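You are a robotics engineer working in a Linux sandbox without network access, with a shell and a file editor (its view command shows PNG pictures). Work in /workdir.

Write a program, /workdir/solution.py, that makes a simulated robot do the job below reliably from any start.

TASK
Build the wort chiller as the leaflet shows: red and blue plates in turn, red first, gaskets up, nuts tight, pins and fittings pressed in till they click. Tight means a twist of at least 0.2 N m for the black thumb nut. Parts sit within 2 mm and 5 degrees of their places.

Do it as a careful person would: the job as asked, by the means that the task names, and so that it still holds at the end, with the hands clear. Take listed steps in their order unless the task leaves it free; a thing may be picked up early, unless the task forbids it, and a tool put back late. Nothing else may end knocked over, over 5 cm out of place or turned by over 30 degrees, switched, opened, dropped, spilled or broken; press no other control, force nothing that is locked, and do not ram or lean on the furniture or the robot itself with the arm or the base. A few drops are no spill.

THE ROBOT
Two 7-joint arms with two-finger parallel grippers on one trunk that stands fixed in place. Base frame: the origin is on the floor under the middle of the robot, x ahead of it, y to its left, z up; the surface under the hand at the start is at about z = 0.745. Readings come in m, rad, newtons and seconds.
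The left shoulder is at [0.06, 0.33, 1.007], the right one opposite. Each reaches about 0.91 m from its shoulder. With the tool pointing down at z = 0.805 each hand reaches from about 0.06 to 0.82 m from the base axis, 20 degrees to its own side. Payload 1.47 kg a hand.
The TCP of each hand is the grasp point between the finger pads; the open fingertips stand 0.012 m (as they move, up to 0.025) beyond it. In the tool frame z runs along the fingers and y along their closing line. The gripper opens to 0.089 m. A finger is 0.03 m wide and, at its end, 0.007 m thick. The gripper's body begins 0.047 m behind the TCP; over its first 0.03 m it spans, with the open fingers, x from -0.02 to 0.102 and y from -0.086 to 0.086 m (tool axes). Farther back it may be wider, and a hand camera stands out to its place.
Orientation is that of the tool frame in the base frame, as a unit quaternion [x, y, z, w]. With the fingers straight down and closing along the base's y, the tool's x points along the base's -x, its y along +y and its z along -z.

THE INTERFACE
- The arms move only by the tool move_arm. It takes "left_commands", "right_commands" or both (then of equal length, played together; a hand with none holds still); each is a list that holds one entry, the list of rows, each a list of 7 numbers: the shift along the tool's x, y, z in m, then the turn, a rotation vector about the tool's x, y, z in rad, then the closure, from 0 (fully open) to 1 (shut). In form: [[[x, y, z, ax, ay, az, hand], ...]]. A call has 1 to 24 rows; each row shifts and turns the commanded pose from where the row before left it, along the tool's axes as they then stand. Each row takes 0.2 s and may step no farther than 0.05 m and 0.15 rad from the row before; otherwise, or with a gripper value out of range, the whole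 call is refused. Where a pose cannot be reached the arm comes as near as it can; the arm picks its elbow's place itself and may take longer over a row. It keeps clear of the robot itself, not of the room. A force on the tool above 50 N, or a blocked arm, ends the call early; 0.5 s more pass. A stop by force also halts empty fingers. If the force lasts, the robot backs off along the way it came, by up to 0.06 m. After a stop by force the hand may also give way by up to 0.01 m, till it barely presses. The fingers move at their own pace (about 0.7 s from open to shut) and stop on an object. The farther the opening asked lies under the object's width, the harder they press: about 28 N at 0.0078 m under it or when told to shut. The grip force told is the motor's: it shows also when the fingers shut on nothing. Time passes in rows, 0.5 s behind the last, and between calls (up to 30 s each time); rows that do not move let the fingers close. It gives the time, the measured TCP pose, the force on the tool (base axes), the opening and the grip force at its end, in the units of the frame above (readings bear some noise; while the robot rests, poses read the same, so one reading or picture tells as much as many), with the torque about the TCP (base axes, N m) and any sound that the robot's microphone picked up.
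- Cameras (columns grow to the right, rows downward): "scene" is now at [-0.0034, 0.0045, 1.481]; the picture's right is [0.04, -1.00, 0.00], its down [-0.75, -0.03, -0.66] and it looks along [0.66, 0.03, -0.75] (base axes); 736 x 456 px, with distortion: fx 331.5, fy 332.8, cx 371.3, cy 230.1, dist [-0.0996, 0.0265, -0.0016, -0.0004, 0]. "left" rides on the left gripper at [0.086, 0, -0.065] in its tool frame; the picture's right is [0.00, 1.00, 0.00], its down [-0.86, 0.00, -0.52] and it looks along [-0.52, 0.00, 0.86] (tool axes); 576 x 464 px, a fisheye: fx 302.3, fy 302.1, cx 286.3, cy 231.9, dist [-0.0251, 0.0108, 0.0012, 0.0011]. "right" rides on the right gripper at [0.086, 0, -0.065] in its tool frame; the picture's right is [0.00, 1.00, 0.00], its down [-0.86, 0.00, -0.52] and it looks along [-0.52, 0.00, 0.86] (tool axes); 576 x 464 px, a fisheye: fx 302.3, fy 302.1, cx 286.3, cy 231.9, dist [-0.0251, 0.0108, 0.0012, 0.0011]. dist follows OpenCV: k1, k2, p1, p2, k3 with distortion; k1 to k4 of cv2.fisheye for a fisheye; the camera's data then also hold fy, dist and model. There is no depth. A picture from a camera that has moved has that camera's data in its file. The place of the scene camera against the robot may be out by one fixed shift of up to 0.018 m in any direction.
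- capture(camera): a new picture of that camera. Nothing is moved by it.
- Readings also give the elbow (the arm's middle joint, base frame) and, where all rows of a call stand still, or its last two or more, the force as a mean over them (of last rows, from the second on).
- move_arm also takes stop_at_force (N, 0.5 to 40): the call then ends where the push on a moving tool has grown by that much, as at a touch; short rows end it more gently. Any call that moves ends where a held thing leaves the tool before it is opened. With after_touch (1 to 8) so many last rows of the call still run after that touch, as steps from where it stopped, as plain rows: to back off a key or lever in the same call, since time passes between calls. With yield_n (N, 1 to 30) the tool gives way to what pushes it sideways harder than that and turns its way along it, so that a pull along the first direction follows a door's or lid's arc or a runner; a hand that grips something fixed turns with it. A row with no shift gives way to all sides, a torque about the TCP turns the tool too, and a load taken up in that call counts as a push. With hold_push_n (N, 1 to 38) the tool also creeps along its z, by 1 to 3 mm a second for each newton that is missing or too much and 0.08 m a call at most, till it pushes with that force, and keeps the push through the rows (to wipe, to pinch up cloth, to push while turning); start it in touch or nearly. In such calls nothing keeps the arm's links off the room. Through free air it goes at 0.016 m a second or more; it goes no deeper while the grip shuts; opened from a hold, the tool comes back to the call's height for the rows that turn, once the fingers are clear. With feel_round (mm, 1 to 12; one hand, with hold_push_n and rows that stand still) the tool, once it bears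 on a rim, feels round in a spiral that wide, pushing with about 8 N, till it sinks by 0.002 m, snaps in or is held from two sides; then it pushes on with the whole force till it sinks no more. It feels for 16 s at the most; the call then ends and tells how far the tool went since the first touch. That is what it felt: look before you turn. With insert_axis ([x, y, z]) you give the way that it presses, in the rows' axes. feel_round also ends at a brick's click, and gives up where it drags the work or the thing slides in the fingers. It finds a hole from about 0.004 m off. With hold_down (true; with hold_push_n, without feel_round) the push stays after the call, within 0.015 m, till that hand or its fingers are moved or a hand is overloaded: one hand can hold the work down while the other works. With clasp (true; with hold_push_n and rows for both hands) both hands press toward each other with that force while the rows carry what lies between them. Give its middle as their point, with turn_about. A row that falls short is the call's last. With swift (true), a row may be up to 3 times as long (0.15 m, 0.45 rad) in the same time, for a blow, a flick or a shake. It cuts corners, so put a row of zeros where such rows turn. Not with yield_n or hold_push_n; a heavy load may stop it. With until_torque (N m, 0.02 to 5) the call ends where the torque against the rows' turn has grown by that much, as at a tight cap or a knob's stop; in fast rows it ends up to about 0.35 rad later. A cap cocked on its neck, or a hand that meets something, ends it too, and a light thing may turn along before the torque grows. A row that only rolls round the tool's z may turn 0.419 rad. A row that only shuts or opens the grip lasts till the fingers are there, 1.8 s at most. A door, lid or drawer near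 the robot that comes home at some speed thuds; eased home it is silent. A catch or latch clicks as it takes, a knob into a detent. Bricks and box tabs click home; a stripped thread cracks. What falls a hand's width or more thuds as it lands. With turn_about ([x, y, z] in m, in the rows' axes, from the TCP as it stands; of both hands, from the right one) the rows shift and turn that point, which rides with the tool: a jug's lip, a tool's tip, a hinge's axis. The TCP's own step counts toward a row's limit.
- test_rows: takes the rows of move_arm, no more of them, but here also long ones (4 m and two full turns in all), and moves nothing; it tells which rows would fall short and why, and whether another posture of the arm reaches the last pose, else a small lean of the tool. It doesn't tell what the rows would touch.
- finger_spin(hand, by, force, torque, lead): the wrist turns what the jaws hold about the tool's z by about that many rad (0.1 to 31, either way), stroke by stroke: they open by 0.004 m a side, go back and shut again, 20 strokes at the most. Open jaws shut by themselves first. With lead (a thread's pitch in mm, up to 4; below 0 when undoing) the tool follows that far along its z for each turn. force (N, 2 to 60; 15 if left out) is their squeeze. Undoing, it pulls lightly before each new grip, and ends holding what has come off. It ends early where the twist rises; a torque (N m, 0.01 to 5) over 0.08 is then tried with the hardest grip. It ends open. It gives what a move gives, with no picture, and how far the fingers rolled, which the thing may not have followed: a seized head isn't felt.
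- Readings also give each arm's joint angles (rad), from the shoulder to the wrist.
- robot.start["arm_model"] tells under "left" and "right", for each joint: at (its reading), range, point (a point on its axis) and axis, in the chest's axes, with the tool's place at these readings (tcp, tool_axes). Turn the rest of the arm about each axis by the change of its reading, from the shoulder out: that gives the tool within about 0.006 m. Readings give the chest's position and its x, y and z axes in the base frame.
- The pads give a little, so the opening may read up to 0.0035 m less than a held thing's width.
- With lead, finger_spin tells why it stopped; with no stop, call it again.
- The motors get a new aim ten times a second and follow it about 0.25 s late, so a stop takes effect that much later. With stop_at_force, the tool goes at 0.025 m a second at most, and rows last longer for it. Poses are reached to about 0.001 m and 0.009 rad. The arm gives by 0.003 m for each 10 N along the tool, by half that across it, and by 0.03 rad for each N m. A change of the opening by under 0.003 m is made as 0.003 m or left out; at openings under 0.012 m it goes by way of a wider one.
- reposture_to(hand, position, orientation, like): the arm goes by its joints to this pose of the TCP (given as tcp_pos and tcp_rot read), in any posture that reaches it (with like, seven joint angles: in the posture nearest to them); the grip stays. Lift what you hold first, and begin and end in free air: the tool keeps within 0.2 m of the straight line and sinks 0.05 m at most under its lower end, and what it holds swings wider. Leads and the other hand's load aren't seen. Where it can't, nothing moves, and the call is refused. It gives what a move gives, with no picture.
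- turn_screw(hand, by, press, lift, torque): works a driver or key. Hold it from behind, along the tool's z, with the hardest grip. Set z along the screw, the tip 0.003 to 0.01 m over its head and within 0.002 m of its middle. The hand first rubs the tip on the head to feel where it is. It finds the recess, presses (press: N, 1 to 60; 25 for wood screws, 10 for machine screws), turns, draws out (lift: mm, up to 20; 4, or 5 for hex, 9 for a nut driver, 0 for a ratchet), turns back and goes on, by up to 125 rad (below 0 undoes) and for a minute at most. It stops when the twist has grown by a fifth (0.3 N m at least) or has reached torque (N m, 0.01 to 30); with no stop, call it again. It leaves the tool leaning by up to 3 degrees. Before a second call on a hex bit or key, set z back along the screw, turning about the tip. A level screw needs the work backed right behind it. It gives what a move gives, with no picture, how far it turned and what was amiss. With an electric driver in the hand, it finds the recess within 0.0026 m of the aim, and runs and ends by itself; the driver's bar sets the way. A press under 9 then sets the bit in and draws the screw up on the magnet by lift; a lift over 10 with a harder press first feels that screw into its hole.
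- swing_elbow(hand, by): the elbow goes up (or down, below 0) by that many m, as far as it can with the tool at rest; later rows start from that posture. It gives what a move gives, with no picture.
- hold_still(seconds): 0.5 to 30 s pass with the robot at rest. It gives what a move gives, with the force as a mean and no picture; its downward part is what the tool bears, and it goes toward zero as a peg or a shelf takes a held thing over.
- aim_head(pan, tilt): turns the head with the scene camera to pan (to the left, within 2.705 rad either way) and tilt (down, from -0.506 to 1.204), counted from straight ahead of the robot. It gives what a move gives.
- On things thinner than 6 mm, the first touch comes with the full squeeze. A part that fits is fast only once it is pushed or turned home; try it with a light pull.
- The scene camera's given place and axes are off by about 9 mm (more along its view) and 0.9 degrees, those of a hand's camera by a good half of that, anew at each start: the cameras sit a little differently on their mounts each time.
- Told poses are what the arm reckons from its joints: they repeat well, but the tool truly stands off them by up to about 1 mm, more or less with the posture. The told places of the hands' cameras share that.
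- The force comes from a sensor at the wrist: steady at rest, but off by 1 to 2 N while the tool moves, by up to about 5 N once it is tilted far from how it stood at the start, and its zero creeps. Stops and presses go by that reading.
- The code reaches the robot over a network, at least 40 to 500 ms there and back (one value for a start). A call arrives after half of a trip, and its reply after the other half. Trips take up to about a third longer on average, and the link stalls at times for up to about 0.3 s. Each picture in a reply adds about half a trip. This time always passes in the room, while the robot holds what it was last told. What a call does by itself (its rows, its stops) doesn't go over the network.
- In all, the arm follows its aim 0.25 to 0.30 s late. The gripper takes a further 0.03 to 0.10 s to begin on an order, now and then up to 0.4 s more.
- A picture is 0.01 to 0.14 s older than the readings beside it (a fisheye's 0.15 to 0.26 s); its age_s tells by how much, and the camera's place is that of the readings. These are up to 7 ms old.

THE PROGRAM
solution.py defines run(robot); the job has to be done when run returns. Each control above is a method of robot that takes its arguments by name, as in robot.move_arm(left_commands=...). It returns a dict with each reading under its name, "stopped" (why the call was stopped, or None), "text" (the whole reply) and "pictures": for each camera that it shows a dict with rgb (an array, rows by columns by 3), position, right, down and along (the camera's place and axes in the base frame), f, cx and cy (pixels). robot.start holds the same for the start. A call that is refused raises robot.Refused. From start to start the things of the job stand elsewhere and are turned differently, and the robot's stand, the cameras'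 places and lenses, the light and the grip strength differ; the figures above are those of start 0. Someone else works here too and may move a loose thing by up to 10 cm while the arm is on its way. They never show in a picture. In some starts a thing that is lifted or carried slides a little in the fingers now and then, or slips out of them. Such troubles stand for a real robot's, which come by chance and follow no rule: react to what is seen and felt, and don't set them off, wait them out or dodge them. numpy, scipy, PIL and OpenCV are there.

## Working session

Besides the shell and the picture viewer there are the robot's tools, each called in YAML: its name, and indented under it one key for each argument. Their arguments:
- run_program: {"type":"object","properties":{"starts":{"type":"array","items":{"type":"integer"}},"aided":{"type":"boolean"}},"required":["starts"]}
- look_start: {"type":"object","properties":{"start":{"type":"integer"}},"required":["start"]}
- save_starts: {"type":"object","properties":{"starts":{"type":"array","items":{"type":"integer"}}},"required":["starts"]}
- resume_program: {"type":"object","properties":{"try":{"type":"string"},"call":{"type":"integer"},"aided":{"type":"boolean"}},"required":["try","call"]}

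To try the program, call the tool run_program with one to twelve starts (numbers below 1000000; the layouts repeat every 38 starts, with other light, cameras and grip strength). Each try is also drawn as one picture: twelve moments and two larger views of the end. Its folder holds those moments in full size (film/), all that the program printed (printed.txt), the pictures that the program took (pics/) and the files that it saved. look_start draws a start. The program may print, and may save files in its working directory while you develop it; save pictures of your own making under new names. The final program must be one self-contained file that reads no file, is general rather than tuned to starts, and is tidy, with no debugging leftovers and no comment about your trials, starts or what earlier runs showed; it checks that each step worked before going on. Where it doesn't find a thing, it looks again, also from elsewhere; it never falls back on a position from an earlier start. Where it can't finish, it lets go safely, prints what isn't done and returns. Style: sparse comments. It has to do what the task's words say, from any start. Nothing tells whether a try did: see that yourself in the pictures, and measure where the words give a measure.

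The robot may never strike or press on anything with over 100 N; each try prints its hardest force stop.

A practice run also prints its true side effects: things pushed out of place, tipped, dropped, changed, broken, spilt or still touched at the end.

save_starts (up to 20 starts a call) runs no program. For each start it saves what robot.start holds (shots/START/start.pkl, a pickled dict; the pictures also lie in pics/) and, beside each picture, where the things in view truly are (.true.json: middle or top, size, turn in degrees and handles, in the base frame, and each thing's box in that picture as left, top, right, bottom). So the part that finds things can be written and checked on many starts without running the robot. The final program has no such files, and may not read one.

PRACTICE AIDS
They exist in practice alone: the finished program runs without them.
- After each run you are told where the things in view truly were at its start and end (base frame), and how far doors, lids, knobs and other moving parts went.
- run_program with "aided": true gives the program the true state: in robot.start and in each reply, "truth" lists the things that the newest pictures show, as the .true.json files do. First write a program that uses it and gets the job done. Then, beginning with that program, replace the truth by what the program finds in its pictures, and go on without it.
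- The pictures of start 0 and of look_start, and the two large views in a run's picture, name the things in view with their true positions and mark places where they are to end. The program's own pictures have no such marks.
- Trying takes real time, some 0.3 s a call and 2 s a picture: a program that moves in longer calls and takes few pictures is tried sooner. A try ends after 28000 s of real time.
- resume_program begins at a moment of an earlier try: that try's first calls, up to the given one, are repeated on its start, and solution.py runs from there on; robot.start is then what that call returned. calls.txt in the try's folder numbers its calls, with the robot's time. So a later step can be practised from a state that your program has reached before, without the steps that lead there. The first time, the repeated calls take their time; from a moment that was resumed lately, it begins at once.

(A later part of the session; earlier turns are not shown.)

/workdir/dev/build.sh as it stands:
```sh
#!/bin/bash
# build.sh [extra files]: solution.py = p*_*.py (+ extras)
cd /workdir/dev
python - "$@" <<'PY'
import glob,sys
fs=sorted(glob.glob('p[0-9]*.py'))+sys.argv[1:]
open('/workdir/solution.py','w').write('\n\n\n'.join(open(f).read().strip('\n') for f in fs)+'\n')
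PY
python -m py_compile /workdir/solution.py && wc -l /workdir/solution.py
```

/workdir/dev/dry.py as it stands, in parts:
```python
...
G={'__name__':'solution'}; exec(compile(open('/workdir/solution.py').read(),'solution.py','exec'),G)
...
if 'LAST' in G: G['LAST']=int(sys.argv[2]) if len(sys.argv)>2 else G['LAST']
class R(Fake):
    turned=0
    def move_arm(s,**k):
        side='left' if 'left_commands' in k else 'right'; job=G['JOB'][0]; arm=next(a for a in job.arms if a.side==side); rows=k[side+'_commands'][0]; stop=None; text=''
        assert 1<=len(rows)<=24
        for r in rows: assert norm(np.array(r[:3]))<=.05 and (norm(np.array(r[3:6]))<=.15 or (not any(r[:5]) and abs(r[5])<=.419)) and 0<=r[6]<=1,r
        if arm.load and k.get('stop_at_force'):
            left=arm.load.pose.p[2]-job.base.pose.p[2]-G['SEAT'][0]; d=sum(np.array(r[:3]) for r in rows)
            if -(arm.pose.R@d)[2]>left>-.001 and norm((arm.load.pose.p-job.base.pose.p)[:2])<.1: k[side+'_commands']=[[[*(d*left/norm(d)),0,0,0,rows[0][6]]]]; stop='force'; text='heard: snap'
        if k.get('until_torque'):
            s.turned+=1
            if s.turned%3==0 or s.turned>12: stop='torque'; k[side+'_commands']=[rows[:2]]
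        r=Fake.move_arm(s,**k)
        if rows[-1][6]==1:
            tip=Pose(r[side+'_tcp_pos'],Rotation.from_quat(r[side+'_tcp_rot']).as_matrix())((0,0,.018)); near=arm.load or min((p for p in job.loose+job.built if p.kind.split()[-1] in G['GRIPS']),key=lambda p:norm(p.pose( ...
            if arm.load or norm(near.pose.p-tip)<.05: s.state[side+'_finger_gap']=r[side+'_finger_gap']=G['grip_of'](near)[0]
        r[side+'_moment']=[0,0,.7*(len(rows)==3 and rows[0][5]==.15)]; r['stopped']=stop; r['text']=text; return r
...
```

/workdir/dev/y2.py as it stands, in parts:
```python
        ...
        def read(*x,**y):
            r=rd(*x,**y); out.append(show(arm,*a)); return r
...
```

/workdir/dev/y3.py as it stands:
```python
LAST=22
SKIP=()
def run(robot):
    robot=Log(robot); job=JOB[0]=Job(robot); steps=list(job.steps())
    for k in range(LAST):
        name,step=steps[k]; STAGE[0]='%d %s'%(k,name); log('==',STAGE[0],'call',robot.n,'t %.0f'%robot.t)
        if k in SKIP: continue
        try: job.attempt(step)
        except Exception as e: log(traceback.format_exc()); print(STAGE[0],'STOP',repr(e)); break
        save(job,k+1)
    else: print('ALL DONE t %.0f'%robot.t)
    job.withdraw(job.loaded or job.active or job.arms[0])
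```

```bash
cd /workdir/dev; python - <<'EOF'
s=open('dry.py').read()
s=s.replace("class R(Fake):","TAKE=[]\nG['before'](G['Hands'],'take',lambda s,arm,part,hold: TAKE.__setitem__(slice(None),[part]))\nclass R(Fake):")
s=s.replace("for p in job.loose+job.built if","for p in job.loose+job.built+TAKE if")
open('dry.py','w').write(s)
EOF
python dry.py 0; grep -v "fit " /tmp/dry/log.txt | cut -c1-150 | head -150
```

```text
ALL DONE t 0
moves 387 short [] 18s
== 0 finding the parts call 0 t 0
== 1 a guide pin call 2 t 0
   pick left pin [0.625 0.329 0.751] lean 15 cant 0 p[-6. -2. 59.] seat
   take True gap 8.0 F[0. 0. 0.]
   load: slide [-0. -0. -0.] tilt 0.0
   #20 move_arm >> heard: snap
   lower 5: left 0.0 F[0. 0. 0.] gap 8.0
   press: 70.6(0,0,0.0)* 70.6(0,0,0.0)*
   release: off [0. 0. 0.] F[0. 0. 0.]
== 2 a guide pin call 28 t 0
   pick left pin [0.627 0.274 0.751] lean 0 cant 0 p[-0.  0. 56.] seat
   take True gap 8.0 F[0. 0. 0.]
   load: slide [ 0. -0.  0.] tilt 0.0
   #47 move_arm >> heard: snap
   lower 5: left 0.0 F[0. 0. 0.] gap 8.0
   press: 67.8(0,0,0.0)* 67.8(0,0,0.0)*
   release: off [0. 0. 0.] F[0. 0. 0.]
== 3 plate 1 call 55 t 0
   pick left red plate [0.76  0.383 0.76 ] lean 0 cant 0 p[ 0.  0. 16.] seat
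   take True gap 52.0 F[0. 0. 0.]
   load: slide [ 0. -0. -0.] tilt 0.0
   load: slide [ 0. -0. -0.] tilt 0.0
   lower 3: left 39.0 F[0. 0. 0.] gap 52.0
   #79 move_arm >> heard: snap
   release: off [-0.4  0.2  0. ] F[0. 0. 0.]
== 4 plate 2 call 83 t 0
   pick left blue plate [0.767 0.298 0.76 ] lean 0 cant 0 p[ 0.  0. 16.] seat
   take True gap 52.0 F[0. 0. 0.]
   load: slide [ 0. -0. -0.] tilt 0.0
   load: slide [ 0. -0. -0.] tilt 0.0
   lower 3: left 34.5 F[0. 0. 0.] gap 52.0
   #106 move_arm >> heard: snap
   release: off [-0.4  0.2  0. ] F[0. 0. 0.]
== 5 plate 3 call 110 t 0
   pick left red plate [0.774 0.213 0.76 ] lean 8 cant 0 p[-3.  0. 18.] seat
   take True gap 52.0 F[0. 0. 0.]
   load: slide [-0. -0. -0.] tilt 0.0
   load: slide [-0. -0. -0.] tilt 0.0
   lower 3: left 30.0 F[0. 0. 0.] gap 52.0
   #133 move_arm >> heard: snap
   release: off [-0.4  0.2  0. ] F[0. 0. 0.]
== 6 plate 4 call 137 t 0
   pick left blue plate [0.754 0.467 0.76 ] lean 0 cant 0 p[ 0.  0. 16.] seat
   take True gap 52.0 F[0. 0. 0.]
   load: slide [ 0. -0. -0.] tilt 0.0
   load: slide [ 0. -0. -0.] tilt 0.0
   lower 3: left 25.5 F[0. 0. 0.] gap 52.0
   #160 move_arm >> heard: snap
   release: off [-0.4  0.2  0. ] F[0. 0. 0.]
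== 7 plate 5 call 164 t 0
   pick right red plate [ 0.6  -0.33  0.76] lean 0 cant 0 p[ 0.  0. 16.] seat
   take True gap 52.0 F[0. 0. 0.]
   load: slide [0. 0. 0.] tilt 0.0
   load: slide [0. 0. 0.] tilt 0.0
   lower 3: left 21.0 F[0. 0. 0.] gap 52.0
   #188 move_arm >> heard: snap
   release: off [-0.4 -0.2  0. ] F[0. 0. 0.]
== 8 plate 6 call 192 t 0
   pick right blue plate [ 0.602 -0.415  0.76 ] lean 0 cant 0 p[ 0.  0. 16.] seat
   take True gap 52.0 F[0. 0. 0.]
   load: slide [0. 0. 0.] tilt 0.0
   load: slide [0. 0. 0.] tilt 0.0
   lower 3: left 16.5 F[0. 0. 0.] gap 52.0
   #215 move_arm >> heard: snap
   release: off [-0.4 -0.2  0. ] F[0. 0. 0.]
== 9 plate 7 call 219 t 0
   pick right red plate [ 0.598 -0.245  0.76 ] lean 0 cant 0 p[ 0.  0. 16.] seat
   take True gap 52.0 F[0. 0. 0.]
   load: slide [0. 0. 0.] tilt 0.0
   load: slide [0. 0. 0.] tilt 0.0
   lower 3: left 12.0 F[0. 0. 0.] gap 52.0
   #242 move_arm >> heard: snap
   release: off [-0.3 -0.2  0. ] F[0. 0. 0.]
== 10 plate 8 call 246 t 0
   pick right blue plate [ 0.597 -0.16   0.76 ] lean 0 cant 0 p[ 0.  0. 16.] seat
   take True gap 52.0 F[0. 0. 0.]
   load: slide [0. 0. 0.] tilt 0.0
   load: slide [0. 0. 0.] tilt 0.0
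   lower 3: left 7.5 F[0. 0. 0.] gap 52.0
   #269 move_arm >> heard: snap
   release: off [-0.3 -0.2  0. ] F[0. 0. 0.]
== 11 the cover call 273 t 0
   pick right cover [ 0.783 -0.25   0.745] lean 8 cant 0 p[-0. -3. 40.] seat
   take True gap 22.0 F[0. 0. 0.]
   load: slide [-0. -0.  0.] tilt 0.0
   load: slide [-0. -0.  0.] tilt 0.0
   lower 3: left 24.0 F[0. 0. 0.] gap 22.0
   #295 move_arm >> heard: snap
   release: off [-0.4 -0.2  0. ] F[0. 0. 0.]
== 12 putting on a nut call 299 t 0
   pick right nut [0.538 0.097 0.745] lean 8 cant 0 p[ 1. -3. 31.] seat
   take True gap 24.0 F[0. 0. 0.]
   load: slide [-0.  0.  0.] tilt 0.0
   #316 move_arm >> heard: snap
   lower 4: left -0.0 F[0. 0. 0.] gap 24.0
   release: off [0. 0. 0.] F[0. 0. 0.]
== 13 putting on a nut call 320 t 0
   pick left nut [0.562 0.339 0.745] lean 0 cant 0 p[ 0.  0. 29.] seat
   take True gap 24.0 F[0. 0. 0.]
   load: slide [-0.  0.  0.] tilt 0.0
   #338 move_arm >> heard: snap
   lower 4: left -0.0 F[0. 0. 0.] gap 24.0
   release: off [0. 0. 0.] F[0. 0. 0.]
== 14 putting on a nut call 342 t 0
   pick left nut [0.563 0.263 0.745] lean 8 cant 0 p[-0. -3. 31.] seat
   take True gap 24.0 F[0. 0. 0.]
   load: slide [-0. -0. -0.] tilt 0.0
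   #359 move_arm >> heard: snap
   lower 4: left -0.0 F[0. 0. 0.] gap 24.0
   release: off [0. 0. 0.] F[0. 0. 0.]
== 15 putting on a nut call 363 t 0
   pick left nut [0.582 0.149 0.745] lean 0 cant 0 p[ 0.  0. 29.] seat
   take True gap 24.0 F[0. 0. 0.]
   load: slide [-0. -0.  0.] tilt 0.0
   #380 move_arm >> heard: snap
   lower 4: left -0.0 F[0. 0. 0.] gap 24.0
   release: off [0. 0. 0.] F[0. 0. 0.]
== 16 tightening the nuts call 384 t 0
   roll 5.70: q7 2.85 p[ 0.7286 -0.0651  0.8449] F[0. 0. 0.] tw 0.00 gap 24.0
   roll 5.70: q7 2.85 p[ 0.7286 -0.0651  0.8449] F[0. 0. 0.] tw 0.00 gap 24.0
   #398 move_arm >> 
   roll 5.70: q7 -2.44 p[ 0.7286 -0.0651  0.8449] F[0. 0. 0.] tw 0.00 gap 24.0
   roll 0.80: q7 -1.64 p[ 0.7286 -0.0651  0.8449] F[0. 0. 0.] tw 0.00 gap 24.0
   tightened (1, 1) True t 0
   roll 5.70: q7 -2.85 p[0.6217 0.0784 0.8424] F[0. 0. 0.] tw 0.00 gap 24.0
   roll 5.70: q7 -2.85 p[0.6217 0.0784 0.8424] F[0. 0. 0.] tw 0.00 gap 24.0
   #417 move_arm >> 
   roll 5.70: q7 2.44 p[0.6217 0.0784 0.8424] F[0. 0. 0.] tw 0.00 gap 24.0
   roll 0.80: q7 1.64 p[0.6217 0.0784 0.8424] F[0. 0. 0.] tw 0.00 gap 24.0
   tightened (-1, -1) True t 0
   roll 5.70: q7 2.85 p[ 0.6646 -0.082   0.8424] F[0. 0. 0.] tw 0.00 gap 24.0
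   roll 5.70: q7 2.85 p[ 0.6646 -0.082   0.8424] F[0. 0. 0.] tw 0.00 gap 24.0
   #436 move_arm >> 
   roll 5.70: q7 -2.44 p[ 0.6646 -0.082   0.8424] F[0. 0. 0.] tw 0.00 gap 24.0
   roll 0.80: q7 -1.64 p[ 0.6646 -0.082   0.8424] F[0. 0. 0.] tw 0.00 gap 24.0
   tightened (1, -1) True t 0
   roll 5.70: q7 -2.85 p[0.6874 0.096  0.8424] F[0. 0. 0.] tw 0.00 gap 24.0
   roll 5.70: q7 -2.85 p[0.6874 0.096  0.8424] F[0. 0. 0.] tw 0.00 gap 24.0
   #455 move_arm >> 
   roll 5.70: q7 2.44 p[0.6874 0.096  0.8424] F[0. 0. 0.] tw 0.00 gap 24.0
   roll 0.80: q7 1.64 p[0.6874 0.096  0.8424] F[0. 0. 0.] tw 0.00 gap 24.0
   tightened (-1, 1) True t 0
   #470 move_arm >> 
   roll 5.70: q7 -2.44 p[ 0.7286 -0.0651  0.8449] F[0. 0. 0.] tw 0.00 gap 24.0
   roll 0.80: q7 -1.64 p[ 0.7286 -0.0651  0.8449] F[0. 0. 0.] tw 0.00 gap 24.0
   tightened (1, 1) False t 0
   #485 move_arm >> 
   roll 5.70: q7 2.44 p[0.6217 0.0784 0.8424] F[0. 0. 0.] tw 0.00 gap 24.0
   roll 0.80: q7 1.64 p[0.6217 0.0784 0.8424] F[0. 0. 0.] tw 0.00 gap 24.0
   tightened (-1, -1) False t 0
```

```bash
cd /workdir/dev; echo 'SKIP=(16,)' > z_skip.py; ./build.sh y0.py y2.py y3.py z_skip.py; (python t34.py > /tmp/t34.txt 2>&1 &)
```

```text
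1963 /workdir/solution.py
```

run_program:
  starts: [12,13,16,19]

```text
start 12: the program ran to its end; ended at 992 s after 663 calls; force stops 1, the hardest at 50 N; side effects: none; picture: runs/021_start12/film.png
truly, at the start (base frame, m): chiller base middle [0.61, 0.017, 0.789], turned -81.0 degrees; red chiller plate middle [0.769, 0.123, 0.762], turned 1.0 degrees; blue chiller plate middle [0.625, -0.176, 0.762], turned -1.0 degrees; red chiller plate middle [0.767, 0.293, 0.762], turned 1.0 degrees; blue chiller plate middle [0.768, 0.208, 0.762], turned 1.0 degrees; red chiller plate middle [0.622, -0.346, 0.762], turned -1.0 degrees; blue chiller plate middle [0.62, -0.431, 0.762], turned -1.0 degrees; red chiller plate middle [0.624, -0.261, 0.762], turned -1.0 degrees; blue chiller plate middle [0.766, 0.378, 0.762], turned 1.0 degrees; chiller cover plate middle [0.786, -0.28, 0.762], turned -94.0 degrees; brass guide pin middle [0.648, 0.296, 0.779], turned -90.0 degrees; brass guide pin middle [0.648, 0.241, 0.779], turned -90.0 degrees; black thumb nut middle [0.552, 0.322, 0.753], turned -82.0 degrees; black thumb nut middle [0.543, 0.27, 0.753], turned -106.0 degrees; black thumb nut middle [0.582, 0.207, 0.753], turned -91.0 degrees; black thumb nut middle [0.576, 0.154, 0.753], turned -99.0 degrees
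truly, at the end (base frame, m): chiller base middle [0.61, 0.017, 0.789], turned -81.0 degrees; red chiller plate middle [0.611, 0.016, 0.78], turned 98.0 degrees; red chiller plate middle [0.61, 0.016, 0.771], turned -81.0 degrees; blue chiller plate middle [0.611, 0.017, 0.785], turned -81.0 degrees; red chiller plate middle [0.611, 0.017, 0.789], turned -81.0 degrees; blue chiller plate middle [0.611, 0.017, 0.794], turned -81.0 degrees; blue chiller plate middle [0.611, 0.017, 0.776], turned -81.0 degrees; chiller cover plate middle [0.61, 0.016, 0.822], turned -82.0 degrees; brass guide pin middle [0.601, 0.081, 0.786], turned -97.0 degrees; brass guide pin middle [0.62, -0.048, 0.785], turned -97.0 degrees; black thumb nut middle [0.656, -0.06, 0.827], turned -89.0 degrees; black thumb nut middle [0.564, 0.094, 0.827], turned -112.0 degrees; black thumb nut middle [0.632, 0.104, 0.827], turned -97.0 degrees; black thumb nut middle [0.589, -0.07, 0.827], turned -107.0 degrees; red chiller connector middle [0.629, -0.024, 0.83], turned -77.0 degrees; blue chiller connector middle [0.617, 0.06, 0.83], turned -66.0 degrees
19 a blue fitting | the blue fitting slipped out of the hand
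20 a blue fitting | the left arm has no free way
20 a blue fitting | the left arm has no free way back
20 a blue fitting | the left arm has no free way
20 a blue fitting | the left arm has no free way
20 a blue fitting | the left arm has no free way
20 a blue fitting | the left arm has no free way
20 a blue fitting STOP Hopeless('the left arm has no free way')

start 13: the program ran to its end; ended at 116 s after 52 calls; force stops 0; side effects: none; picture: runs/021_start13/film.png
truly, at the start (base frame, m): chiller base middle [0.61, 0.003, 0.789], turned -102.0 degrees; red chiller plate middle [0.756, 0.204, 0.762], turned -5.0 degrees; blue chiller plate middle [0.633, -0.177, 0.762], turned 3.0 degrees; red chiller plate middle [0.772, 0.373, 0.762], turned -5.0 degrees; blue chiller plate middle [0.764, 0.289, 0.762], turned -5.0 degrees; red chiller plate middle [0.643, -0.347, 0.762], turned 3.0 degrees; blue chiller plate middle [0.648, -0.432, 0.762], turned 3.0 degrees; red chiller plate middle [0.638, -0.262, 0.762], turned 3.0 degrees; blue chiller plate middle [0.779, 0.458, 0.762], turned -5.0 degrees; chiller cover plate middle [0.8, -0.196, 0.762], turned -86.0 degrees; brass guide pin middle [0.633, 0.308, 0.779], turned -95.0 degrees; brass guide pin middle [0.628, 0.254, 0.779], turned -95.0 degrees; black thumb nut middle [0.55, 0.339, 0.753], turned -65.0 degrees; black thumb nut middle [0.557, 0.287, 0.753], turned -93.0 degrees; black thumb nut middle [0.544, 0.212, 0.753], turned -85.0 degrees; black thumb nut middle [0.542, 0.155, 0.753], turned -90.0 degrees
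truly, at the end (base frame, m): chiller base middle [0.61, 0.003, 0.789], turned -102.0 degrees; red chiller plate middle [0.756, 0.204, 0.762], turned -5.0 degrees; blue chiller plate middle [0.633, -0.177, 0.762], turned 3.0 degrees; red chiller plate middle [0.772, 0.373, 0.762], turned -5.0 degrees; blue chiller plate middle [0.764, 0.289, 0.762], turned -5.0 degrees; red chiller plate middle [0.643, -0.347, 0.762], turned 3.0 degrees; blue chiller plate middle [0.648, -0.432, 0.762], turned 3.0 degrees; red chiller plate middle [0.638, -0.262, 0.762], turned 3.0 degrees; blue chiller plate middle [0.779, 0.458, 0.762], turned -5.0 degrees; chiller cover plate middle [0.8, -0.196, 0.762], turned -86.0 degrees; brass guide pin middle [0.633, 0.308, 0.779], turned -95.0 degrees; brass guide pin middle [0.628, 0.254, 0.779], turned -95.0 degrees; black thumb nut middle [0.55, 0.339, 0.753], turned -65.0 degrees; black thumb nut middle [0.557, 0.287, 0.753], turned -93.0 degrees; black thumb nut middle [0.544, 0.212, 0.753], turned -85.0 degrees; black thumb nut middle [0.542, 0.155, 0.753], turned -90.0 degrees
0 finding the parts STOP ValueError('cannot reshape array of size 1 into shape (56,107,107)')

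start 16: the program ran to its end; ended at 892 s after 668 calls; force stops 0; side effects: none; picture: runs/021_start16/film.png
truly, at the start (base frame, m): chiller base middle [0.629, 0.003, 0.789], turned -108.0 degrees; red chiller plate middle [0.767, 0.213, 0.762], turned -5.0 degrees; blue chiller plate middle [0.632, -0.178, 0.762], turned -5.0 degrees; red chiller plate middle [0.782, 0.382, 0.762], turned -5.0 degrees; blue chiller plate middle [0.774, 0.297, 0.762], turned -5.0 degrees; red chiller plate middle [0.618, -0.347, 0.762], turned -5.0 degrees; blue chiller plate middle [0.611, -0.432, 0.762], turned -5.0 degrees; red chiller plate middle [0.625, -0.262, 0.762], turned -5.0 degrees; blue chiller plate middle [0.789, 0.467, 0.762], turned -5.0 degrees; chiller cover plate middle [0.796, -0.248, 0.762], turned -98.0 degrees; brass guide pin middle [0.623, 0.31, 0.779], turned -83.0 degrees; brass guide pin middle [0.63, 0.255, 0.779], turned -83.0 degrees; black thumb nut middle [0.548, 0.326, 0.753], turned -80.0 degrees; black thumb nut middle [0.56, 0.273, 0.753], turned -102.0 degrees; black thumb nut middle [0.54, 0.222, 0.753], turned -89.0 degrees; black thumb nut middle [0.551, 0.181, 0.753], turned -88.0 degrees
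truly, at the end (base frame, m): chiller base middle [0.629, 0.003, 0.789], turned -108.0 degrees; red chiller plate middle [0.629, 0.003, 0.771], turned 72.0 degrees; red chiller plate middle [0.628, 0.002, 0.78], turned 72.0 degrees; blue chiller plate middle [0.629, 0.002, 0.776], turned 72.0 degrees; chiller cover plate middle [0.629, 0.002, 0.822], turned -108.0 degrees; brass guide pin middle [0.649, 0.064, 0.785], turned -78.0 degrees; brass guide pin middle [0.608, -0.059, 0.786], turned -78.0 degrees; black thumb nut middle [0.623, 0.092, 0.827], turned -83.0 degrees; black thumb nut middle [0.687, 0.071, 0.827], turned -105.0 degrees; black thumb nut middle [0.635, -0.087, 0.827], turned -91.0 degrees; black thumb nut middle [0.57, -0.066, 0.827], turned -92.0 degrees; red chiller connector middle [0.629, -0.042, 0.83], turned -49.0 degrees; blue chiller connector middle [0.655, 0.038, 0.83], turned -112.0 degrees; blue chiller connector middle [0.603, -0.033, 0.83], turned -88.0 degrees; red chiller connector middle [0.63, 0.046, 0.83], turned -101.0 degrees; wort thermometer middle [0.629, 0.002, 0.834], turned -78.0 degrees
ALL DONE t 886

start 19: the program ran to its end; ended at 78 s after 41 calls; force stops 0; side effects: none; picture: runs/021_start19/film.png
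truly, at the start (base frame, m): chiller base middle [0.634, 0.009, 0.789], turned -101.0 degrees; red chiller plate middle [0.783, 0.21, 0.762], turned 4.0 degrees; blue chiller plate middle [0.606, -0.19, 0.762], turned 8.0 degrees; red chiller plate middle [0.772, 0.38, 0.762], turned 4.0 degrees; blue chiller plate middle [0.778, 0.295, 0.762], turned 4.0 degrees; red chiller plate middle [0.63, -0.358, 0.762], turned 8.0 degrees; blue chiller plate middle [0.642, -0.442, 0.762], turned 8.0 degrees; red chiller plate middle [0.618, -0.274, 0.762], turned 8.0 degrees; blue chiller plate middle [0.767, 0.465, 0.762], turned 4.0 degrees; chiller cover plate middle [0.794, -0.22, 0.762], turned -94.0 degrees; brass guide pin middle [0.659, 0.302, 0.779], turned -109.0 degrees; brass guide pin middle [0.642, 0.25, 0.779], turned -109.0 degrees; black thumb nut middle [0.55, 0.321, 0.753], turned -82.0 degrees; black thumb nut middle [0.545, 0.265, 0.753], turned -106.0 degrees; black thumb nut middle [0.566, 0.204, 0.753], turned -77.0 degrees; black thumb nut middle [0.55, 0.15, 0.753], turned -93.0 degrees
truly, at the end (base frame, m): chiller base middle [0.634, 0.009, 0.789], turned -101.0 degrees; red chiller plate middle [0.783, 0.21, 0.762], turned 4.0 degrees; blue chiller plate middle [0.606, -0.19, 0.762], turned 8.0 degrees; red chiller plate middle [0.772, 0.38, 0.762], turned 4.0 degrees; blue chiller plate middle [0.778, 0.295, 0.762], turned 4.0 degrees; red chiller plate middle [0.63, -0.358, 0.762], turned 8.0 degrees; blue chiller plate middle [0.642, -0.442, 0.762], turned 8.0 degrees; red chiller plate middle [0.618, -0.274, 0.762], turned 8.0 degrees; blue chiller plate middle [0.767, 0.465, 0.762], turned 4.0 degrees; chiller cover plate middle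 [0.794, -0.22, 0.762], turned -94.0 degrees; brass guide pin middle [0.659, 0.302, 0.779], turned -109.0 degrees; brass guide pin middle [0.642, 0.25, 0.779], turned -109.0 degrees; black thumb nut middle [0.55, 0.321, 0.753], turned -82.0 degrees; black thumb nut middle [0.545, 0.265, 0.753], turned -106.0 degrees; black thumb nut middle [0.566, 0.204, 0.753], turned -77.0 degrees; black thumb nut middle [0.55, 0.15, 0.753], turned -93.0 degrees
0 finding the parts STOP ValueError('cannot reshape array of size 1 into shape (56,107,107)')
```

```bash
cat /tmp/t34.txt; cd /workdir/runs; head -60 021_start13/log.txt | cut -c1-200; echo; head -50 021_start19/log.txt | cut -c1-200
```

```text
pin 197/1 t0 z28 direct l rel0 abs0 2+0s | 197/2 t0 z28 direct l rel0 abs0 2+0s | 204/1 t0 z52 direct l rel0 abs0 2+0s | 204/2 t0 z28 direct l rel0 abs0 1+0s | 239/1 t0 z52 direct r rel0 abs0 2+0s | 239/2 t0 z52 direct r rel0 abs0 1+0s
nut 190/2 t0 z10 direct l rel0 abs0 8+0s | 190/3 t0 z10 direct l rel0 abs0 7+0s | 190/4 t48 z13 shift r rel50 abs2 11+7s | 197/4 t0 z10 direct l rel0 abs0 7+0s | 197/5 t90 z11 shift l rel-80 abs10 7+4s | 204/4 t0 z10 direct l rel0 abs0 14+0s | 204/5 t0 z10 direct l rel0 abs0 7+0s | 204/6 t0 z10 direct l rel0 abs0 7+0s | 211/2 t0 z10 direct l rel0 abs0 gone2 8+0s | 218/2 t0 z10 direct l rel0 abs0 gone1 7+0s | 218/3 t49 z13 shift l rel50 abs1 7+5s | 225/2 t180 z6 STUCK 8+17s | 225/3 NONE 8+0s | 225/4 t0 z10 direct l rel0 abs0 8+0s | 232/2 t0 z10 direct l rel0 abs0 gone1 8+0s | 232/3 t50 z13 shift l rel-40 abs9 gone1 8+4s | 232/4 t0 z10 direct l rel0 abs0 8+0s | 239/4 t0 z10 direct r rel0 abs0 7+0s | 239/5 NONE 7+0s | 239/6 t0 z10 direct r rel0 abs0 8+0s
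fitting 190/5 t0 z10 direct l rel8 abs8 1+1s | 190/6 t0 z10 direct l rel38 abs38 1+1s | 190/7 t90 z9 drag [-22.  50.] 1+2s | 197/7 t0 z10 drag [-21. -51.] 2+7s | 197/8 t0 z10 direct l rel0 abs0 2+0s | 197/9 t0 z10 direct l rel0 abs0 2+0s | 204/7 t92 z9 shift l rel-80 abs12 2+3s | 204/8 t0 z10 direct l rel0 abs0 2+1s | 204/9 t90 z9 STUCK 3+11s | 211/5 NONE 1+0s | 211/6 t0 z10 direct l rel0 abs0 2+0s | 218/6 t0 z10 direct l rel0 abs0 2+0s | 218/7 t90 z9 drag [-34.  10.] 2+5s | 225/5 t92 z9 drag [-13.  33.] 2+4s | 225/6 t91 z9 drag [-19.  -6.] 2+2s | 225/7 t0 z10 direct l rel30 abs30 2+3s | 232/5 t89 z8 drag [-9. 18.] 2+3s | 232/6 t0 z10 direct l rel0 abs0 2+0s | 232/7 t0 z10 direct l rel0 abs0 2+0s | 239/7 t90 z9 drag [-38. -76.] 2+4s | 239/8 t0 z34 direct r rel0 abs0 2+0s | 239/9 t0 z34 direct r rel0 abs0 2+0s
thermo 190/1 t180 z4 shift r rel-140 abs40 12+9s | 197/3 NONE 14+0s | 204/3 NONE 37+0s | 211/1 t57 z16 direct l rel38 abs-18 gone1 22+3s | 218/1 t57 z16 drag [-30. -18.] gone1 10+5s | 225/1 t0 z27 direct l rel0 abs0 13+0s | 232/1 NONE 11+0s | 239/3 NONE 10+0s
plate 190/8 t29 z14 drag [-35.   5.] 10+41s | 190/9 t13 z19 direct r rel15 abs4 26+2s | 190/10 t0 z16 direct r rel15 abs15 8+0s | 197/10 t0 z25 direct l rel0 abs0 7+0s | 197/11 t6 z24 direct l rel8 abs8 8+1s | 197/12 t0 z16 shift l rel22 abs22 8+4s | 204/10 t0 z28 direct l rel0 abs0 8+0s | 204/11 t0 z26 direct l rel0 abs0 8+0s | 204/12 t4 z23 direct l rel8 abs4 7+0s | 211/8 t0 z38 SEATED 10+0s | 211/9 t10 z34 direct r rel0 abs10 10+0s | 218/8 t28 z30 direct l rel15 abs-1 10+0s | 218/9 t22 z11 drag [-18.  -9.] 8+38s | 225/8 t0 z38 SEATED 11+0s | 225/9 t16 z64 direct l rel0 abs-16 10+0s | 225/10 t0 z17 direct r rel0 abs0 8+1s | 232/8 t47 z38 direct l rel8 abs21 10+0s | 232/9 t0 z20 shift r rel0 abs0 9+12s | 239/10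 t4 z31 direct r rel0 abs4 7+0s | 239/11 t11 z22 drag [-22.  27.] 8+15s
cover 190/11 t29 z50 direct r rel8 abs7 10+0s | 197/13 t47 z66 direct l rel30 abs-17 10+0s | 204/13 t23 z71 direct l rel0 abs-23 10+0s | 211/11 t15 z17 direct r rel15 abs-0 gone1 9+0s | 218/11 t27 z51 direct r rel0 abs27 11+0s | 225/11 t0 z4 direct r rel8 abs8 8+0s | 232/11 t34 z73 direct l rel8 abs-8 12+0s | 239/13 t29 z53 direct r rel0 abs-29 9+0s
== 0 finding the parts call 0 t 0
   search [0.627 0.241 0.757] ['holder', 'thermometer', 'pin'] shot 12 call 37
     cand thermometer sup 104 q0.87 mid [0.622 0.198 0.778] tilt 0
     cand thermometer sup -31 q0.13 mid [0.532 0.373 0.761] tilt 58
     cand thermometer sup -30 q0.13 mid [0.535 0.375 0.761] tilt 58
     cand thermometer sup -37 q0.21 mid [0.558 0.276 0.777] tilt 91
     cand thermometer sup -28 q0.24 mid [0.569 0.275 0.76 ] tilt 89
     cand thermometer sup -14 q0.34 mid [0.549 0.277 0.785] tilt 29
     cand thermometer sup -40 q0.13 mid [0.578 0.271 0.761] tilt 58
   enter thermometer [0.6224 0.1985 0.7726] yaw -95 tilt 0 stray
     cand pin sup 58 q0.94 mid [0.632 0.308 0.778] tilt 0
     cand pin sup 70 q0.95 mid [0.627 0.253 0.778] tilt 0
     cand pin sup 28 q0.57 mid [0.633 0.307 0.795] tilt 3
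   enter pin [0.627  0.2531 0.7501] yaw -95 tilt 0 stray
   enter pin [0.6319 0.3079 0.7501] yaw -95 tilt 0 stray
Traceback (most recent call last):
  File "solution.py", line 1956, in run
    try: job.attempt(step)
         ~~~~~~~~~~~^^^^^^
  File "solution.py", line 1785, in attempt
    return step()
  File "solution.py", line 1085, in survey
    self.sweep(views)
    ~~~~~~~~~~^^^^^^^
  File "solution.py", line 1889, in f
    try: return old(s,*a,**k)
                ~~~^^^^^^^^^^
  File "solution.py", line 1198, in sweep
    for found in self.hunt(nearest(views, Part(kind, Pose(place)), 4), kind, place)[:2]]
                 ~~~~~~~~~^^^^^^^^^^^^^^^^^^^^^^^^^^^^^^^^^^^^^^^^^^^^^^^^^^^^^^^^^
  File "solution.py", line 1161, in hunt
    return hunt(views, kind, around, [p for p in self.things if p not in buried], self.desk, 6 if kind in ROUND else 3)
  File "solution.py", line 669, in hunt
    sharp = {cue: evidence(views, cue, points, known) * on_table for cue in marks}
                  ~~~~~~~~^^^^^^^^^^^^^^^^^^^^^^^^^^^
  File "solution.py", line 655, in evidence
    return (total / np.maximum(count, 2)).reshape(points.shape[:3])
           ~~~~~~~~~~~~~~~~~~~~~~~~~~~~~~~~~~~~~~^^^^^^^^^^^^^^^^^^
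ValueError: cannot reshape array of size 1 into shape (56,107,107)


== 0 finding the parts call 0 t 0
Traceback (most recent call last):
  File "solution.py", line 1956, in run
    try: job.attempt(step)
         ~~~~~~~~~~~^^^^^^
  File "solution.py", line 1785, in attempt
    return step()
  File "solution.py", line 1085, in survey
    self.sweep(views)
    ~~~~~~~~~~^^^^^^^
  File "solution.py", line 1889, in f
    try: return old(s,*a,**k)
                ~~~^^^^^^^^^^
  File "solution.py", line 1198, in sweep
    for found in self.hunt(nearest(views, Part(kind, Pose(place)), 4), kind, place)[:2]]
                 ~~~~~~~~~^^^^^^^^^^^^^^^^^^^^^^^^^^^^^^^^^^^^^^^^^^^^^^^^^^^^^^^^^
  File "solution.py", line 1161, in hunt
    return hunt(views, kind, around, [p for p in self.things if p not in buried], self.desk, 6 if kind in ROUND else 3)
  File "solution.py", line 669, in hunt
    sharp = {cue: evidence(views, cue, points, known) * on_table for cue in marks}
                  ~~~~~~~~^^^^^^^^^^^^^^^^^^^^^^^^^^^
  File "solution.py", line 655, in evidence
    return (total / np.maximum(count, 2)).reshape(points.shape[:3])
           ~~~~~~~~~~~~~~~~~~~~~~~~~~~~~~~~~~~~~~^^^^^^^^^^^^^^^^^^
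ValueError: cannot reshape array of size 1 into shape (56,107,107)
```

```bash
cd /workdir/runs; head -12 021_start12/log.txt | cut -c1-200; echo ...; sed -n '/== 17/,$p' 021_start12/log.txt | cut -c1-220 | head -150
```

```text
== 0 finding the parts call 0 t 0
== 1 a guide pin call 37 t 58
   pick left pin [0.6472 0.2963 0.7503] lean 0 cant 0 p[-0.  0. 56.] seat
   fit pin v[12] q0.96 p[0.6475 0.2964 0.7506] d[-0. -0.  0.] dyaw0.0 tilt0.0
   fit pin v[13] q0.93 p[0.6471 0.2965 0.7506] d[-0.4  0.1  0. ] dyaw0.0 tilt0.0
   take True gap 7.5 F[-0.3 -0.5 -0.3]
   load: slide [-0.  -0.2  0.1] tilt 0.1
   fit base v[14] q0.86 p[0.6107 0.0169 0.7449] d[ 0.5  0.3 -0.1] dyaw0.0 tilt0.0
   #55 move_arm >> stopped in row 1 (left hand): FORCE
   lower 5: left 3.9 F[ 1.  -0.9 -2.3] gap 7.5
   #59 move_arm >> heard: snap
   press: 72.7(0,-1,-2.8) 72.7(-2,1,2.9) 72.6(-3,1,8.0) 69.6(-0,0,6.5)* 69.6(0,-2,-1.6)*
...
== 17 a red fitting call 427 t 623
   pick left red fitting [0.6403 0.359  0.745 ] lean 0 cant 0 p[ 0.  0. 32.] seat
   fit red fitting v[81] q0.83 p[0.6412 0.3596 0.745 ] d[ 0.  0. -0.] dyaw0.0 tilt0.0
   fit red fitting v[82] q0.77 p[0.6412 0.3592 0.745 ] d[-0.  -0.4 -0. ] dyaw0.0 tilt0.0
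   take True gap 18.0 F[ 0.2 -0.1 -0.8]
   load: slide [-0.4 -0.  -0.2] tilt 0.6
   fit base+ v[83] q0.94 p[0.6102 0.0168 0.7447] d[ 0.2 -0.1 -0.3] dyaw0.1 tilt0.0
   #445 move_arm >> stopped in row 1 (left hand): FORCE
   lower 5: left 6.0 F[ 0.3 -0.6 -3.6] gap 18.0
   #451 move_arm >> heard: snap
   press: 107.8(0,-0,-3.4) 105.9(1,0,2.6) 105.9(-1,-0,6.7) 105.3(-1,0,9.8) 104.6(-0,-0,12.6) 101.0(1,-1,12.1)* 101.1(0,-0,0.6)*
   release: off [ 0.4 -0.2  0.8] F[ 0.1 -0.5  0.6]
   fit base+ v[84] q0.83 p[0.6103 0.0168 0.7445] d[ 0.1  0.  -0.5] dyaw-0.4 tilt0.1
== 18 a red fitting call 456 t 663
   pick left red fitting [0.5524 0.4563 0.7449] lean 0 cant 0 p[ 0.  0. 32.] seat
   fit red fitting v[85] q0.85 p[0.552  0.4565 0.745 ] d[-0.  0. -0.] dyaw0.0 tilt0.0
   fit red fitting v[86] q0.72 p[0.5519 0.4567 0.7449] d[-0.1  0.1 -0.1] dyaw0.0 tilt0.0
   take True gap 17.7 F[ 0.4 -0.3 -0.8]
   load: slide [-0.1 -0.  -0.4] tilt 0.4
   fit base+ v[87] q0.84 p[0.61   0.0171 0.7444] d[-0.3  0.3 -0.6] dyaw0.1 tilt0.2
   #474 move_arm >> stopped in row 1 (left hand): FORCE
   lower 5: left 8.7 F[ 0.4 -0.7 -0.1] gap 17.7
   #475 move_arm >> the left tool went since the first touch: [-0.0016, -0.0005, -0.0049]
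   press: 103.4(-0,1,6.4) 103.4(0,0,10.4) 103.3(0,1,13.8) 103.3(-2,2,18.8) 103.3(2,1,6.9)
   release: off [-1.4 -1.1  3.6] F[1.5 0.6 6.9]
   fit red fitting v[88] q0.51 p[ 0.6292 -0.0232  0.8141] d[-0.5 -0.7  1.7] dyaw0.0 tilt0.2
   fit base+ v[88] q0.90 p[0.6094 0.0168 0.7445] d[-0.6 -0.4 -0.5] dyaw0.3 tilt0.0
   #489 move_arm >> stopped in row 1 (left hand): FORCE
   lower 4: left [ 0.6299 -0.023   0.8753] F[ 0.1 -0.3  0.1] gap 0.0
   #498 move_arm >> heard: snap | stopped in row 2 (left hand): the force on the tool passed its limit at 50 N (the readings are from after the stop); the commanded pose is now the measured one
   press: 130.3(0,-0,-0.5) 130.3(-1,0,2.9) 130.4(-1,0,7.7) 130.3(-1,-0,12.0) 130.3(-1,0,14.9) 130.3(-0,0,17.9) 129.9(-0,0,21.7) 129.3(-0,0,24.8) 125.9(-0,-0,0.6)* 125.9(0,-0,0.1)*
== 19 a blue fitting call 500 t 737
   pick left blue fitting [0.5699 0.3925 0.745 ] lean 0 cant 0 p[ 0.  0. 32.] seat
   fit blue fitting v[89] q0.82 p[0.5699 0.3921 0.745 ] d[-0. -0. -0.] dyaw0.0 tilt0.0
   fit blue fitting v[90] q0.67 p[0.5698 0.3922 0.7449] d[-0.1  0.2 -0.1] dyaw0.0 tilt0.0
   #511 move_arm >> stopped in row 3 (left hand): the held thing left the tool; the commanded pose is now the measured one
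   TROUBLE Lost('the blue fitting slipped out of the hand') at [0.57   0.392  0.8868] call 511
   search [0.57  0.392 0.865] ['blue fitting'] shot 91 call 514
     cand blue fitting sup 148 q0.87 mid [0.569 0.392 0.755] tilt 0
     cand blue fitting sup 150 q0.87 mid [0.569 0.392 0.755] tilt 0
   enter blue fitting [0.5688 0.3916 0.745 ] yaw 0 tilt 0 stray
   pick left blue fitting [0.5688 0.3916 0.745 ] lean 0 cant 0 p[ 0.  0. 32.] seat
   fit blue fitting v[94] q0.76 p[0.5689 0.3914 0.745 ] d[-0. -0. -0.] dyaw0.0 tilt0.0
   fit blue fitting v[95] q0.64 p[0.5691 0.3918 0.7449] d[ 0.2  0.4 -0.1] dyaw0.0 tilt0.0
   take True gap 17.1 F[ 0.7 -0.9 -0.8]
   load: slide [-0.5 -0.1 -0.2] tilt 0.6
   fit base+ v[96] q0.92 p[0.6093 0.0161 0.7448] d[-0.  -0.6 -0.2] dyaw0.0 tilt0.1
   #542 move_arm >> stopped in row 1 (left hand): FORCE
   lower 5: left 6.6 F[ 1.1 -0.8 -3.6] gap 17.1
   press: 108.4(0,-0,-3.5) 106.4(-0,0,1.2) 106.4(-2,1,6.1) 105.9(-0,0,8.9) 105.1(-1,1,12.6) 104.6(0,0,15.9) 104.6(0,-0,0.7)
   release: off [0.8 0.1 4.4] F[ 0.4 -0.1  0.7]
   fit blue fitting v[97] q0.94 p[0.6156 0.0593 0.8157] d[-0.9 -0.3  2.9] dyaw0.0 tilt0.1
   fit base+ v[97] q0.95 p[0.6096 0.0164 0.7446] d[ 0.2  0.3 -0.4] dyaw-0.2 tilt0.1
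   #558 move_arm >> stopped in row 1 (left hand): FORCE
   lower 4: left [0.6172 0.0595 0.8756] F[ 0.4 -0.5  0.4] gap 0.0
   #566 move_arm >> heard: snap
   press: 130.6(1,-1,-0.3) 130.6(-1,0,3.9) 130.6(0,-0,8.2) 130.4(-1,0,12.7) 130.3(-0,0,16.3) 130.0(-0,0,19.9) 129.5(-0,0,22.7) 125.7(0,-1,22.2)* 126.0(1,-1,2.8)*
== 20 a blue fitting call 568 t 829
   pick left blue fitting [0.714  0.4825 0.7447] lean 0 cant 0 p[-0.  0. 32.] seat
   #569 reposture_to >> the left forearm leant on something, up to 18 N
   #570 move_arm >> the left forearm leant on something, up to 19 N
   #571 hold_still >> the left forearm leant on something, up to 13 N
   fit blue fitting v[98] q0.83 p[0.7145 0.4822 0.745 ] d[ 0. -0. -0.] dyaw0.0 tilt0.0
   #573 move_arm >> the left forearm leant on something, up to 34 N | stopped in row 3 (left hand): the arm was blocked; the commanded pose is now the measured one
   #574 move_arm >> the left forearm leant on something, up to 30 N | stopped in row 1 (left hand): the arm was blocked; the commanded pose is now the measured one
   search [0.714 0.482 0.755] ['blue fitting'] shot 99 call 574
   #575 move_arm >> the left forearm leant on something, up to 8 N
     cand blue fitting sup 120 q0.82 mid [0.714 0.483 0.755] tilt 0
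     cand blue fitting sup 120 q0.82 mid [0.714 0.483 0.755] tilt 0
     cand blue fitting sup 118 q0.81 mid [0.714 0.483 0.755] tilt 0
     cand blue fitting sup -9 q0.36 mid [0.699 0.485 0.755] tilt 89
   enter blue fitting [0.7144 0.4826 0.745 ] yaw 0 tilt 0 stray
   pick left blue fitting [0.7144 0.4826 0.745 ] lean 0 cant 0 p[-0.  0. 32.] seat
   #588 reposture_to >> the left forearm leant on something, up to 26 N | stopped (left hand): the arm was blocked; the commanded pose is now the measured one
   TROUBLE Trouble('the left arm has no free way') at [0.7147 0.4738 0.8736] call 588
   #589 move_arm >> the left forearm leant on something, up to 7 N
   #590 move_arm >> the left forearm leant on something, up to 20 N | stopped in row 3 (left hand): the arm was blocked; the commanded pose is now the measured one
   pick left blue fitting [0.7144 0.4826 0.745 ] lean 0 cant 0 p[-0.  0. 32.] seat
   #592 reposture_to >> the left forearm leant on something, up to 16 N | stopped (left hand): the arm was blocked; the commanded pose is now the measured one
   #593 reposture_to >> the left forearm leant on something, up to 18 N | stopped (left hand): the arm was blocked; the commanded pose is now the measured one
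   TROUBLE Trouble('the left arm has no free way back') at [0.7143 0.474  0.8775] call 593
   pick left blue fitting [0.7144 0.4826 0.745 ] lean 0 cant 0 p[-0.  0. 32.] seat
   #597 reposture_to >> the left forearm leant on something, up to 17 N
   #598 move_arm >> the left forearm leant on something, up to 44 N | hardest press of base, trunk or arm so far: 40 N | stopped in row 1 (left hand): the arm was blocked; the commanded pose is now the measured one
   #599 hold_still >> the left forearm leant on something, up to 7 N | hardest press of base, trunk or arm so far: 40 N
   fit blue fitting v[102] q0.84 p[0.7144 0.4822 0.7449] d[-0.  -0.  -0.1] dyaw0.0 tilt0.0
   #601 move_arm >> the left forearm leant on something, up to 48 N | hardest press of base, trunk or arm so far: 40 N | stopped in row 3 (left hand): the arm was blocked; the commanded pose is now the measured one
   #602 move_arm >> the left forearm leant on something, up to 60 N | hardest press of base, trunk or arm so far: 40 N | stopped in row 1 (left hand): the arm was blocked; the commanded pose is now the measured one
   search [0.714 0.482 0.755] ['blue fitting'] shot 103 call 602
   #603 move_arm >> the left forearm leant on something, up to 8 N | hardest press of base, trunk or arm so far: 40 N
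   #604 reposture_to >> the left forearm leant on something, up to 6 N | hardest press of base, trunk or arm so far: 40 N
   #605 reposture_to >> hardest press of base, trunk or arm so far: 40 N
   #606 move_arm >> hardest press of base, trunk or arm so far: 40 N
   #607 hold_still >> hardest press of base, trunk or arm so far: 40 N
   #609 reposture_to >> hardest press of base, trunk or arm so far: 40 N
   #610 hold_still >> hardest press of base, trunk or arm so far: 40 N
   #612 reposture_to >> hardest press of base, trunk or arm so far: 40 N
   #613 hold_still >> hardest press of base, trunk or arm so far: 40 N
     cand blue fitting sup 121 q0.83 mid [0.714 0.483 0.755] tilt 0
     cand blue fitting sup 122 q0.83 mid [0.714 0.483 0.755] tilt 0
     cand blue fitting sup 121 q0.83 mid [0.714 0.483 0.755] tilt 0
     cand blue fitting sup -18 q0.33 mid [0.699 0.484 0.755] tilt 89
     cand blue fitting sup -60 q0.00 mid [0.686 0.486 0.754] tilt 90
   enter blue fitting [0.7145 0.4827 0.745 ] yaw 0 tilt 0 stray
   pick left blue fitting [0.7145 0.4827 0.745 ] lean 0 cant 0 p[-0.  0. 32.] seat
   #615 reposture_to >> hardest press of base, trunk or arm so far: 40 N
   #616 reposture_to >> the left forearm leant on something, up to 20 N | hardest press of base, trunk or arm so far: 40 N | stopped (left hand): the arm was blocked; the commanded pose is now the measured one
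   TROUBLE Trouble('the left arm has no free way') at [0.718  0.4735 0.8716] call 616
   #617 move_arm >> the left forearm leant on something, up to 6 N | hardest press of base, trunk or arm so far: 40 N
   #618 move_arm >> the left forearm leant on something, up to 13 N | hardest press of base, trunk or arm so far: 40 N
   #619 move_arm >> the left forearm leant on something, up to 6 N | hardest press of base, trunk or arm so far: 40 N
   pick left blue fitting [0.7145 0.4827 0.745 ] lean 0 cant 0 p[-0.  0. 32.] seat
   #620 reposture_to >> the left forearm leant on something, up to 39 N | hardest press of base, trunk or arm so far: 40 N | stopped (left hand): the arm was blocked; the commanded pose is now the measured one
   #621 reposture_to >> the left forearm leant on something, up to 12 N | hardest press of base, trunk or arm so far: 40 N
   #622 reposture_to >> the left forearm leant on something, up to 30 N | hardest press of base, trunk or arm so far: 40 N | stopped (left hand): the arm was blocked; the commanded pose is now the measured one
   TROUBLE Trouble('the left arm has no free way') at [0.7153 0.4724 0.874 ] call 622
   #623 move_arm >> the left forearm leant on something, up to 9 N | hardest press of base, trunk or arm so far: 40 N
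   #624 move_arm >> the left forearm leant on something, up to 19 N | hardest press of base, trunk or arm so far: 40 N | stopped in row 3 (left hand): the arm was blocked (forearm on something outside); the commanded pos
   #625 move_arm >> the left forearm leant on something, up to 4 N | hardest press of base, trunk or arm so far: 40 N
   pick left blue fitting [0.7145 0.4827 0.745 ] lean 0 cant 0 p[-0.  0. 32.] seat
   #626 reposture_to >> the left forearm leant on something, up to 29 N | hardest press of base, trunk or arm so far: 40 N | stopped (left hand): the arm was blocked; the commanded pose is now the measured one
   #627 reposture_to >> the left forearm leant on something, up to 4 N | hardest press of base, trunk or arm so far: 40 N
   #628 reposture_to >> the left forearm leant on something, up to 35 N | hardest press of base, trunk or arm so far: 40 N | stopped (left hand): the arm was blocked; the commanded pose is now the measured one
   TROUBLE Trouble('the left arm has no free way') at [0.7133 0.4726 0.8754] call 628
   #629 move_arm >> the left forearm leant on something, up to 7 N | hardest press of base, trunk or arm so far: 40 N
   #630 move_arm >> the left forearm leant on something, up to 24 N | hardest press of base, trunk or arm so far: 40 N | stopped in row 3 (left hand): the arm was blocked; the commanded pose is now the measured one
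   #631 move_arm >> the left forearm leant on something, up to 5 N | hardest press of base, trunk or arm so far: 40 N
   pick left blue fitting [0.7145 0.4827 0.745 ] lean 0 cant 0 p[-0.  0. 32.] seat
   #632 reposture_to >> the left forearm leant on something, up to 18 N | hardest press of base, trunk or arm so far: 40 N | stopped (left hand): the arm was blocked; the commanded pose is now the measured one
   #633 reposture_to >> the left forearm leant on something, up to 8 N | hardest press of base, trunk or arm so far: 40 N
   #634 reposture_to >> the left forearm leant on something, up to 21 N | hardest press of base, trunk or arm so far: 40 N
   #635 move_arm >> the left forearm leant on something, up to 23 N | hardest press of base, trunk or arm so far: 40 N
   #636 hold_still >> the left forearm leant on something, up to 20 N | hardest press of base, trunk or arm so far: 40 N
   fit blue fitting v[106] q0.83 p[0.7143 0.4823 0.7449] d[-0.  -0.  -0.1] dyaw0.0 tilt0.0
   #638 move_arm >> the left forearm leant on something, up to 31 N | hardest press of base, trunk or arm so far: 40 N | stopped in row 3 (left hand): the arm was blocked (forearm on something outside); the commanded pos
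   #639 move_arm >> the left forearm leant on something, up to 21 N | hardest press of base, trunk or arm so far: 40 N | stopped in row 1 (left hand): the arm was blocked; the commanded pose is now the measured one
   search [0.714 0.482 0.755] ['blue fitting'] shot 107 call 639
   #640 move_arm >> hardest press of base, trunk or arm so far: 40 N
   #641 reposture_to >> hardest press of base, trunk or arm so far: 40 N
   #642 move_arm >> hardest press of base, trunk or arm so far: 40 N
   #643 move_arm >> hardest press of base, trunk or arm so far: 40 N
   #644 hold_still >> hardest press of base, trunk or arm so far: 40 N
   #646 reposture_to >> hardest press of base, trunk or arm so far: 40 N
   #647 hold_still >> hardest press of base, trunk or arm so far: 40 N
   #649 reposture_to >> hardest press of base, trunk or arm so far: 40 N
   #650 hold_still >> hardest press of base, trunk or arm so far: 40 N
     cand blue fitting sup 118 q0.82 mid [0.714 0.483 0.755] tilt 0
     cand blue fitting sup 118 q0.82 mid [0.714 0.483 0.755] tilt 0
     cand blue fitting sup 123 q0.83 mid [0.714 0.483 0.755] tilt 0
     cand blue fitting sup -17 q0.33 mid [0.699 0.484 0.755] tilt 90
```

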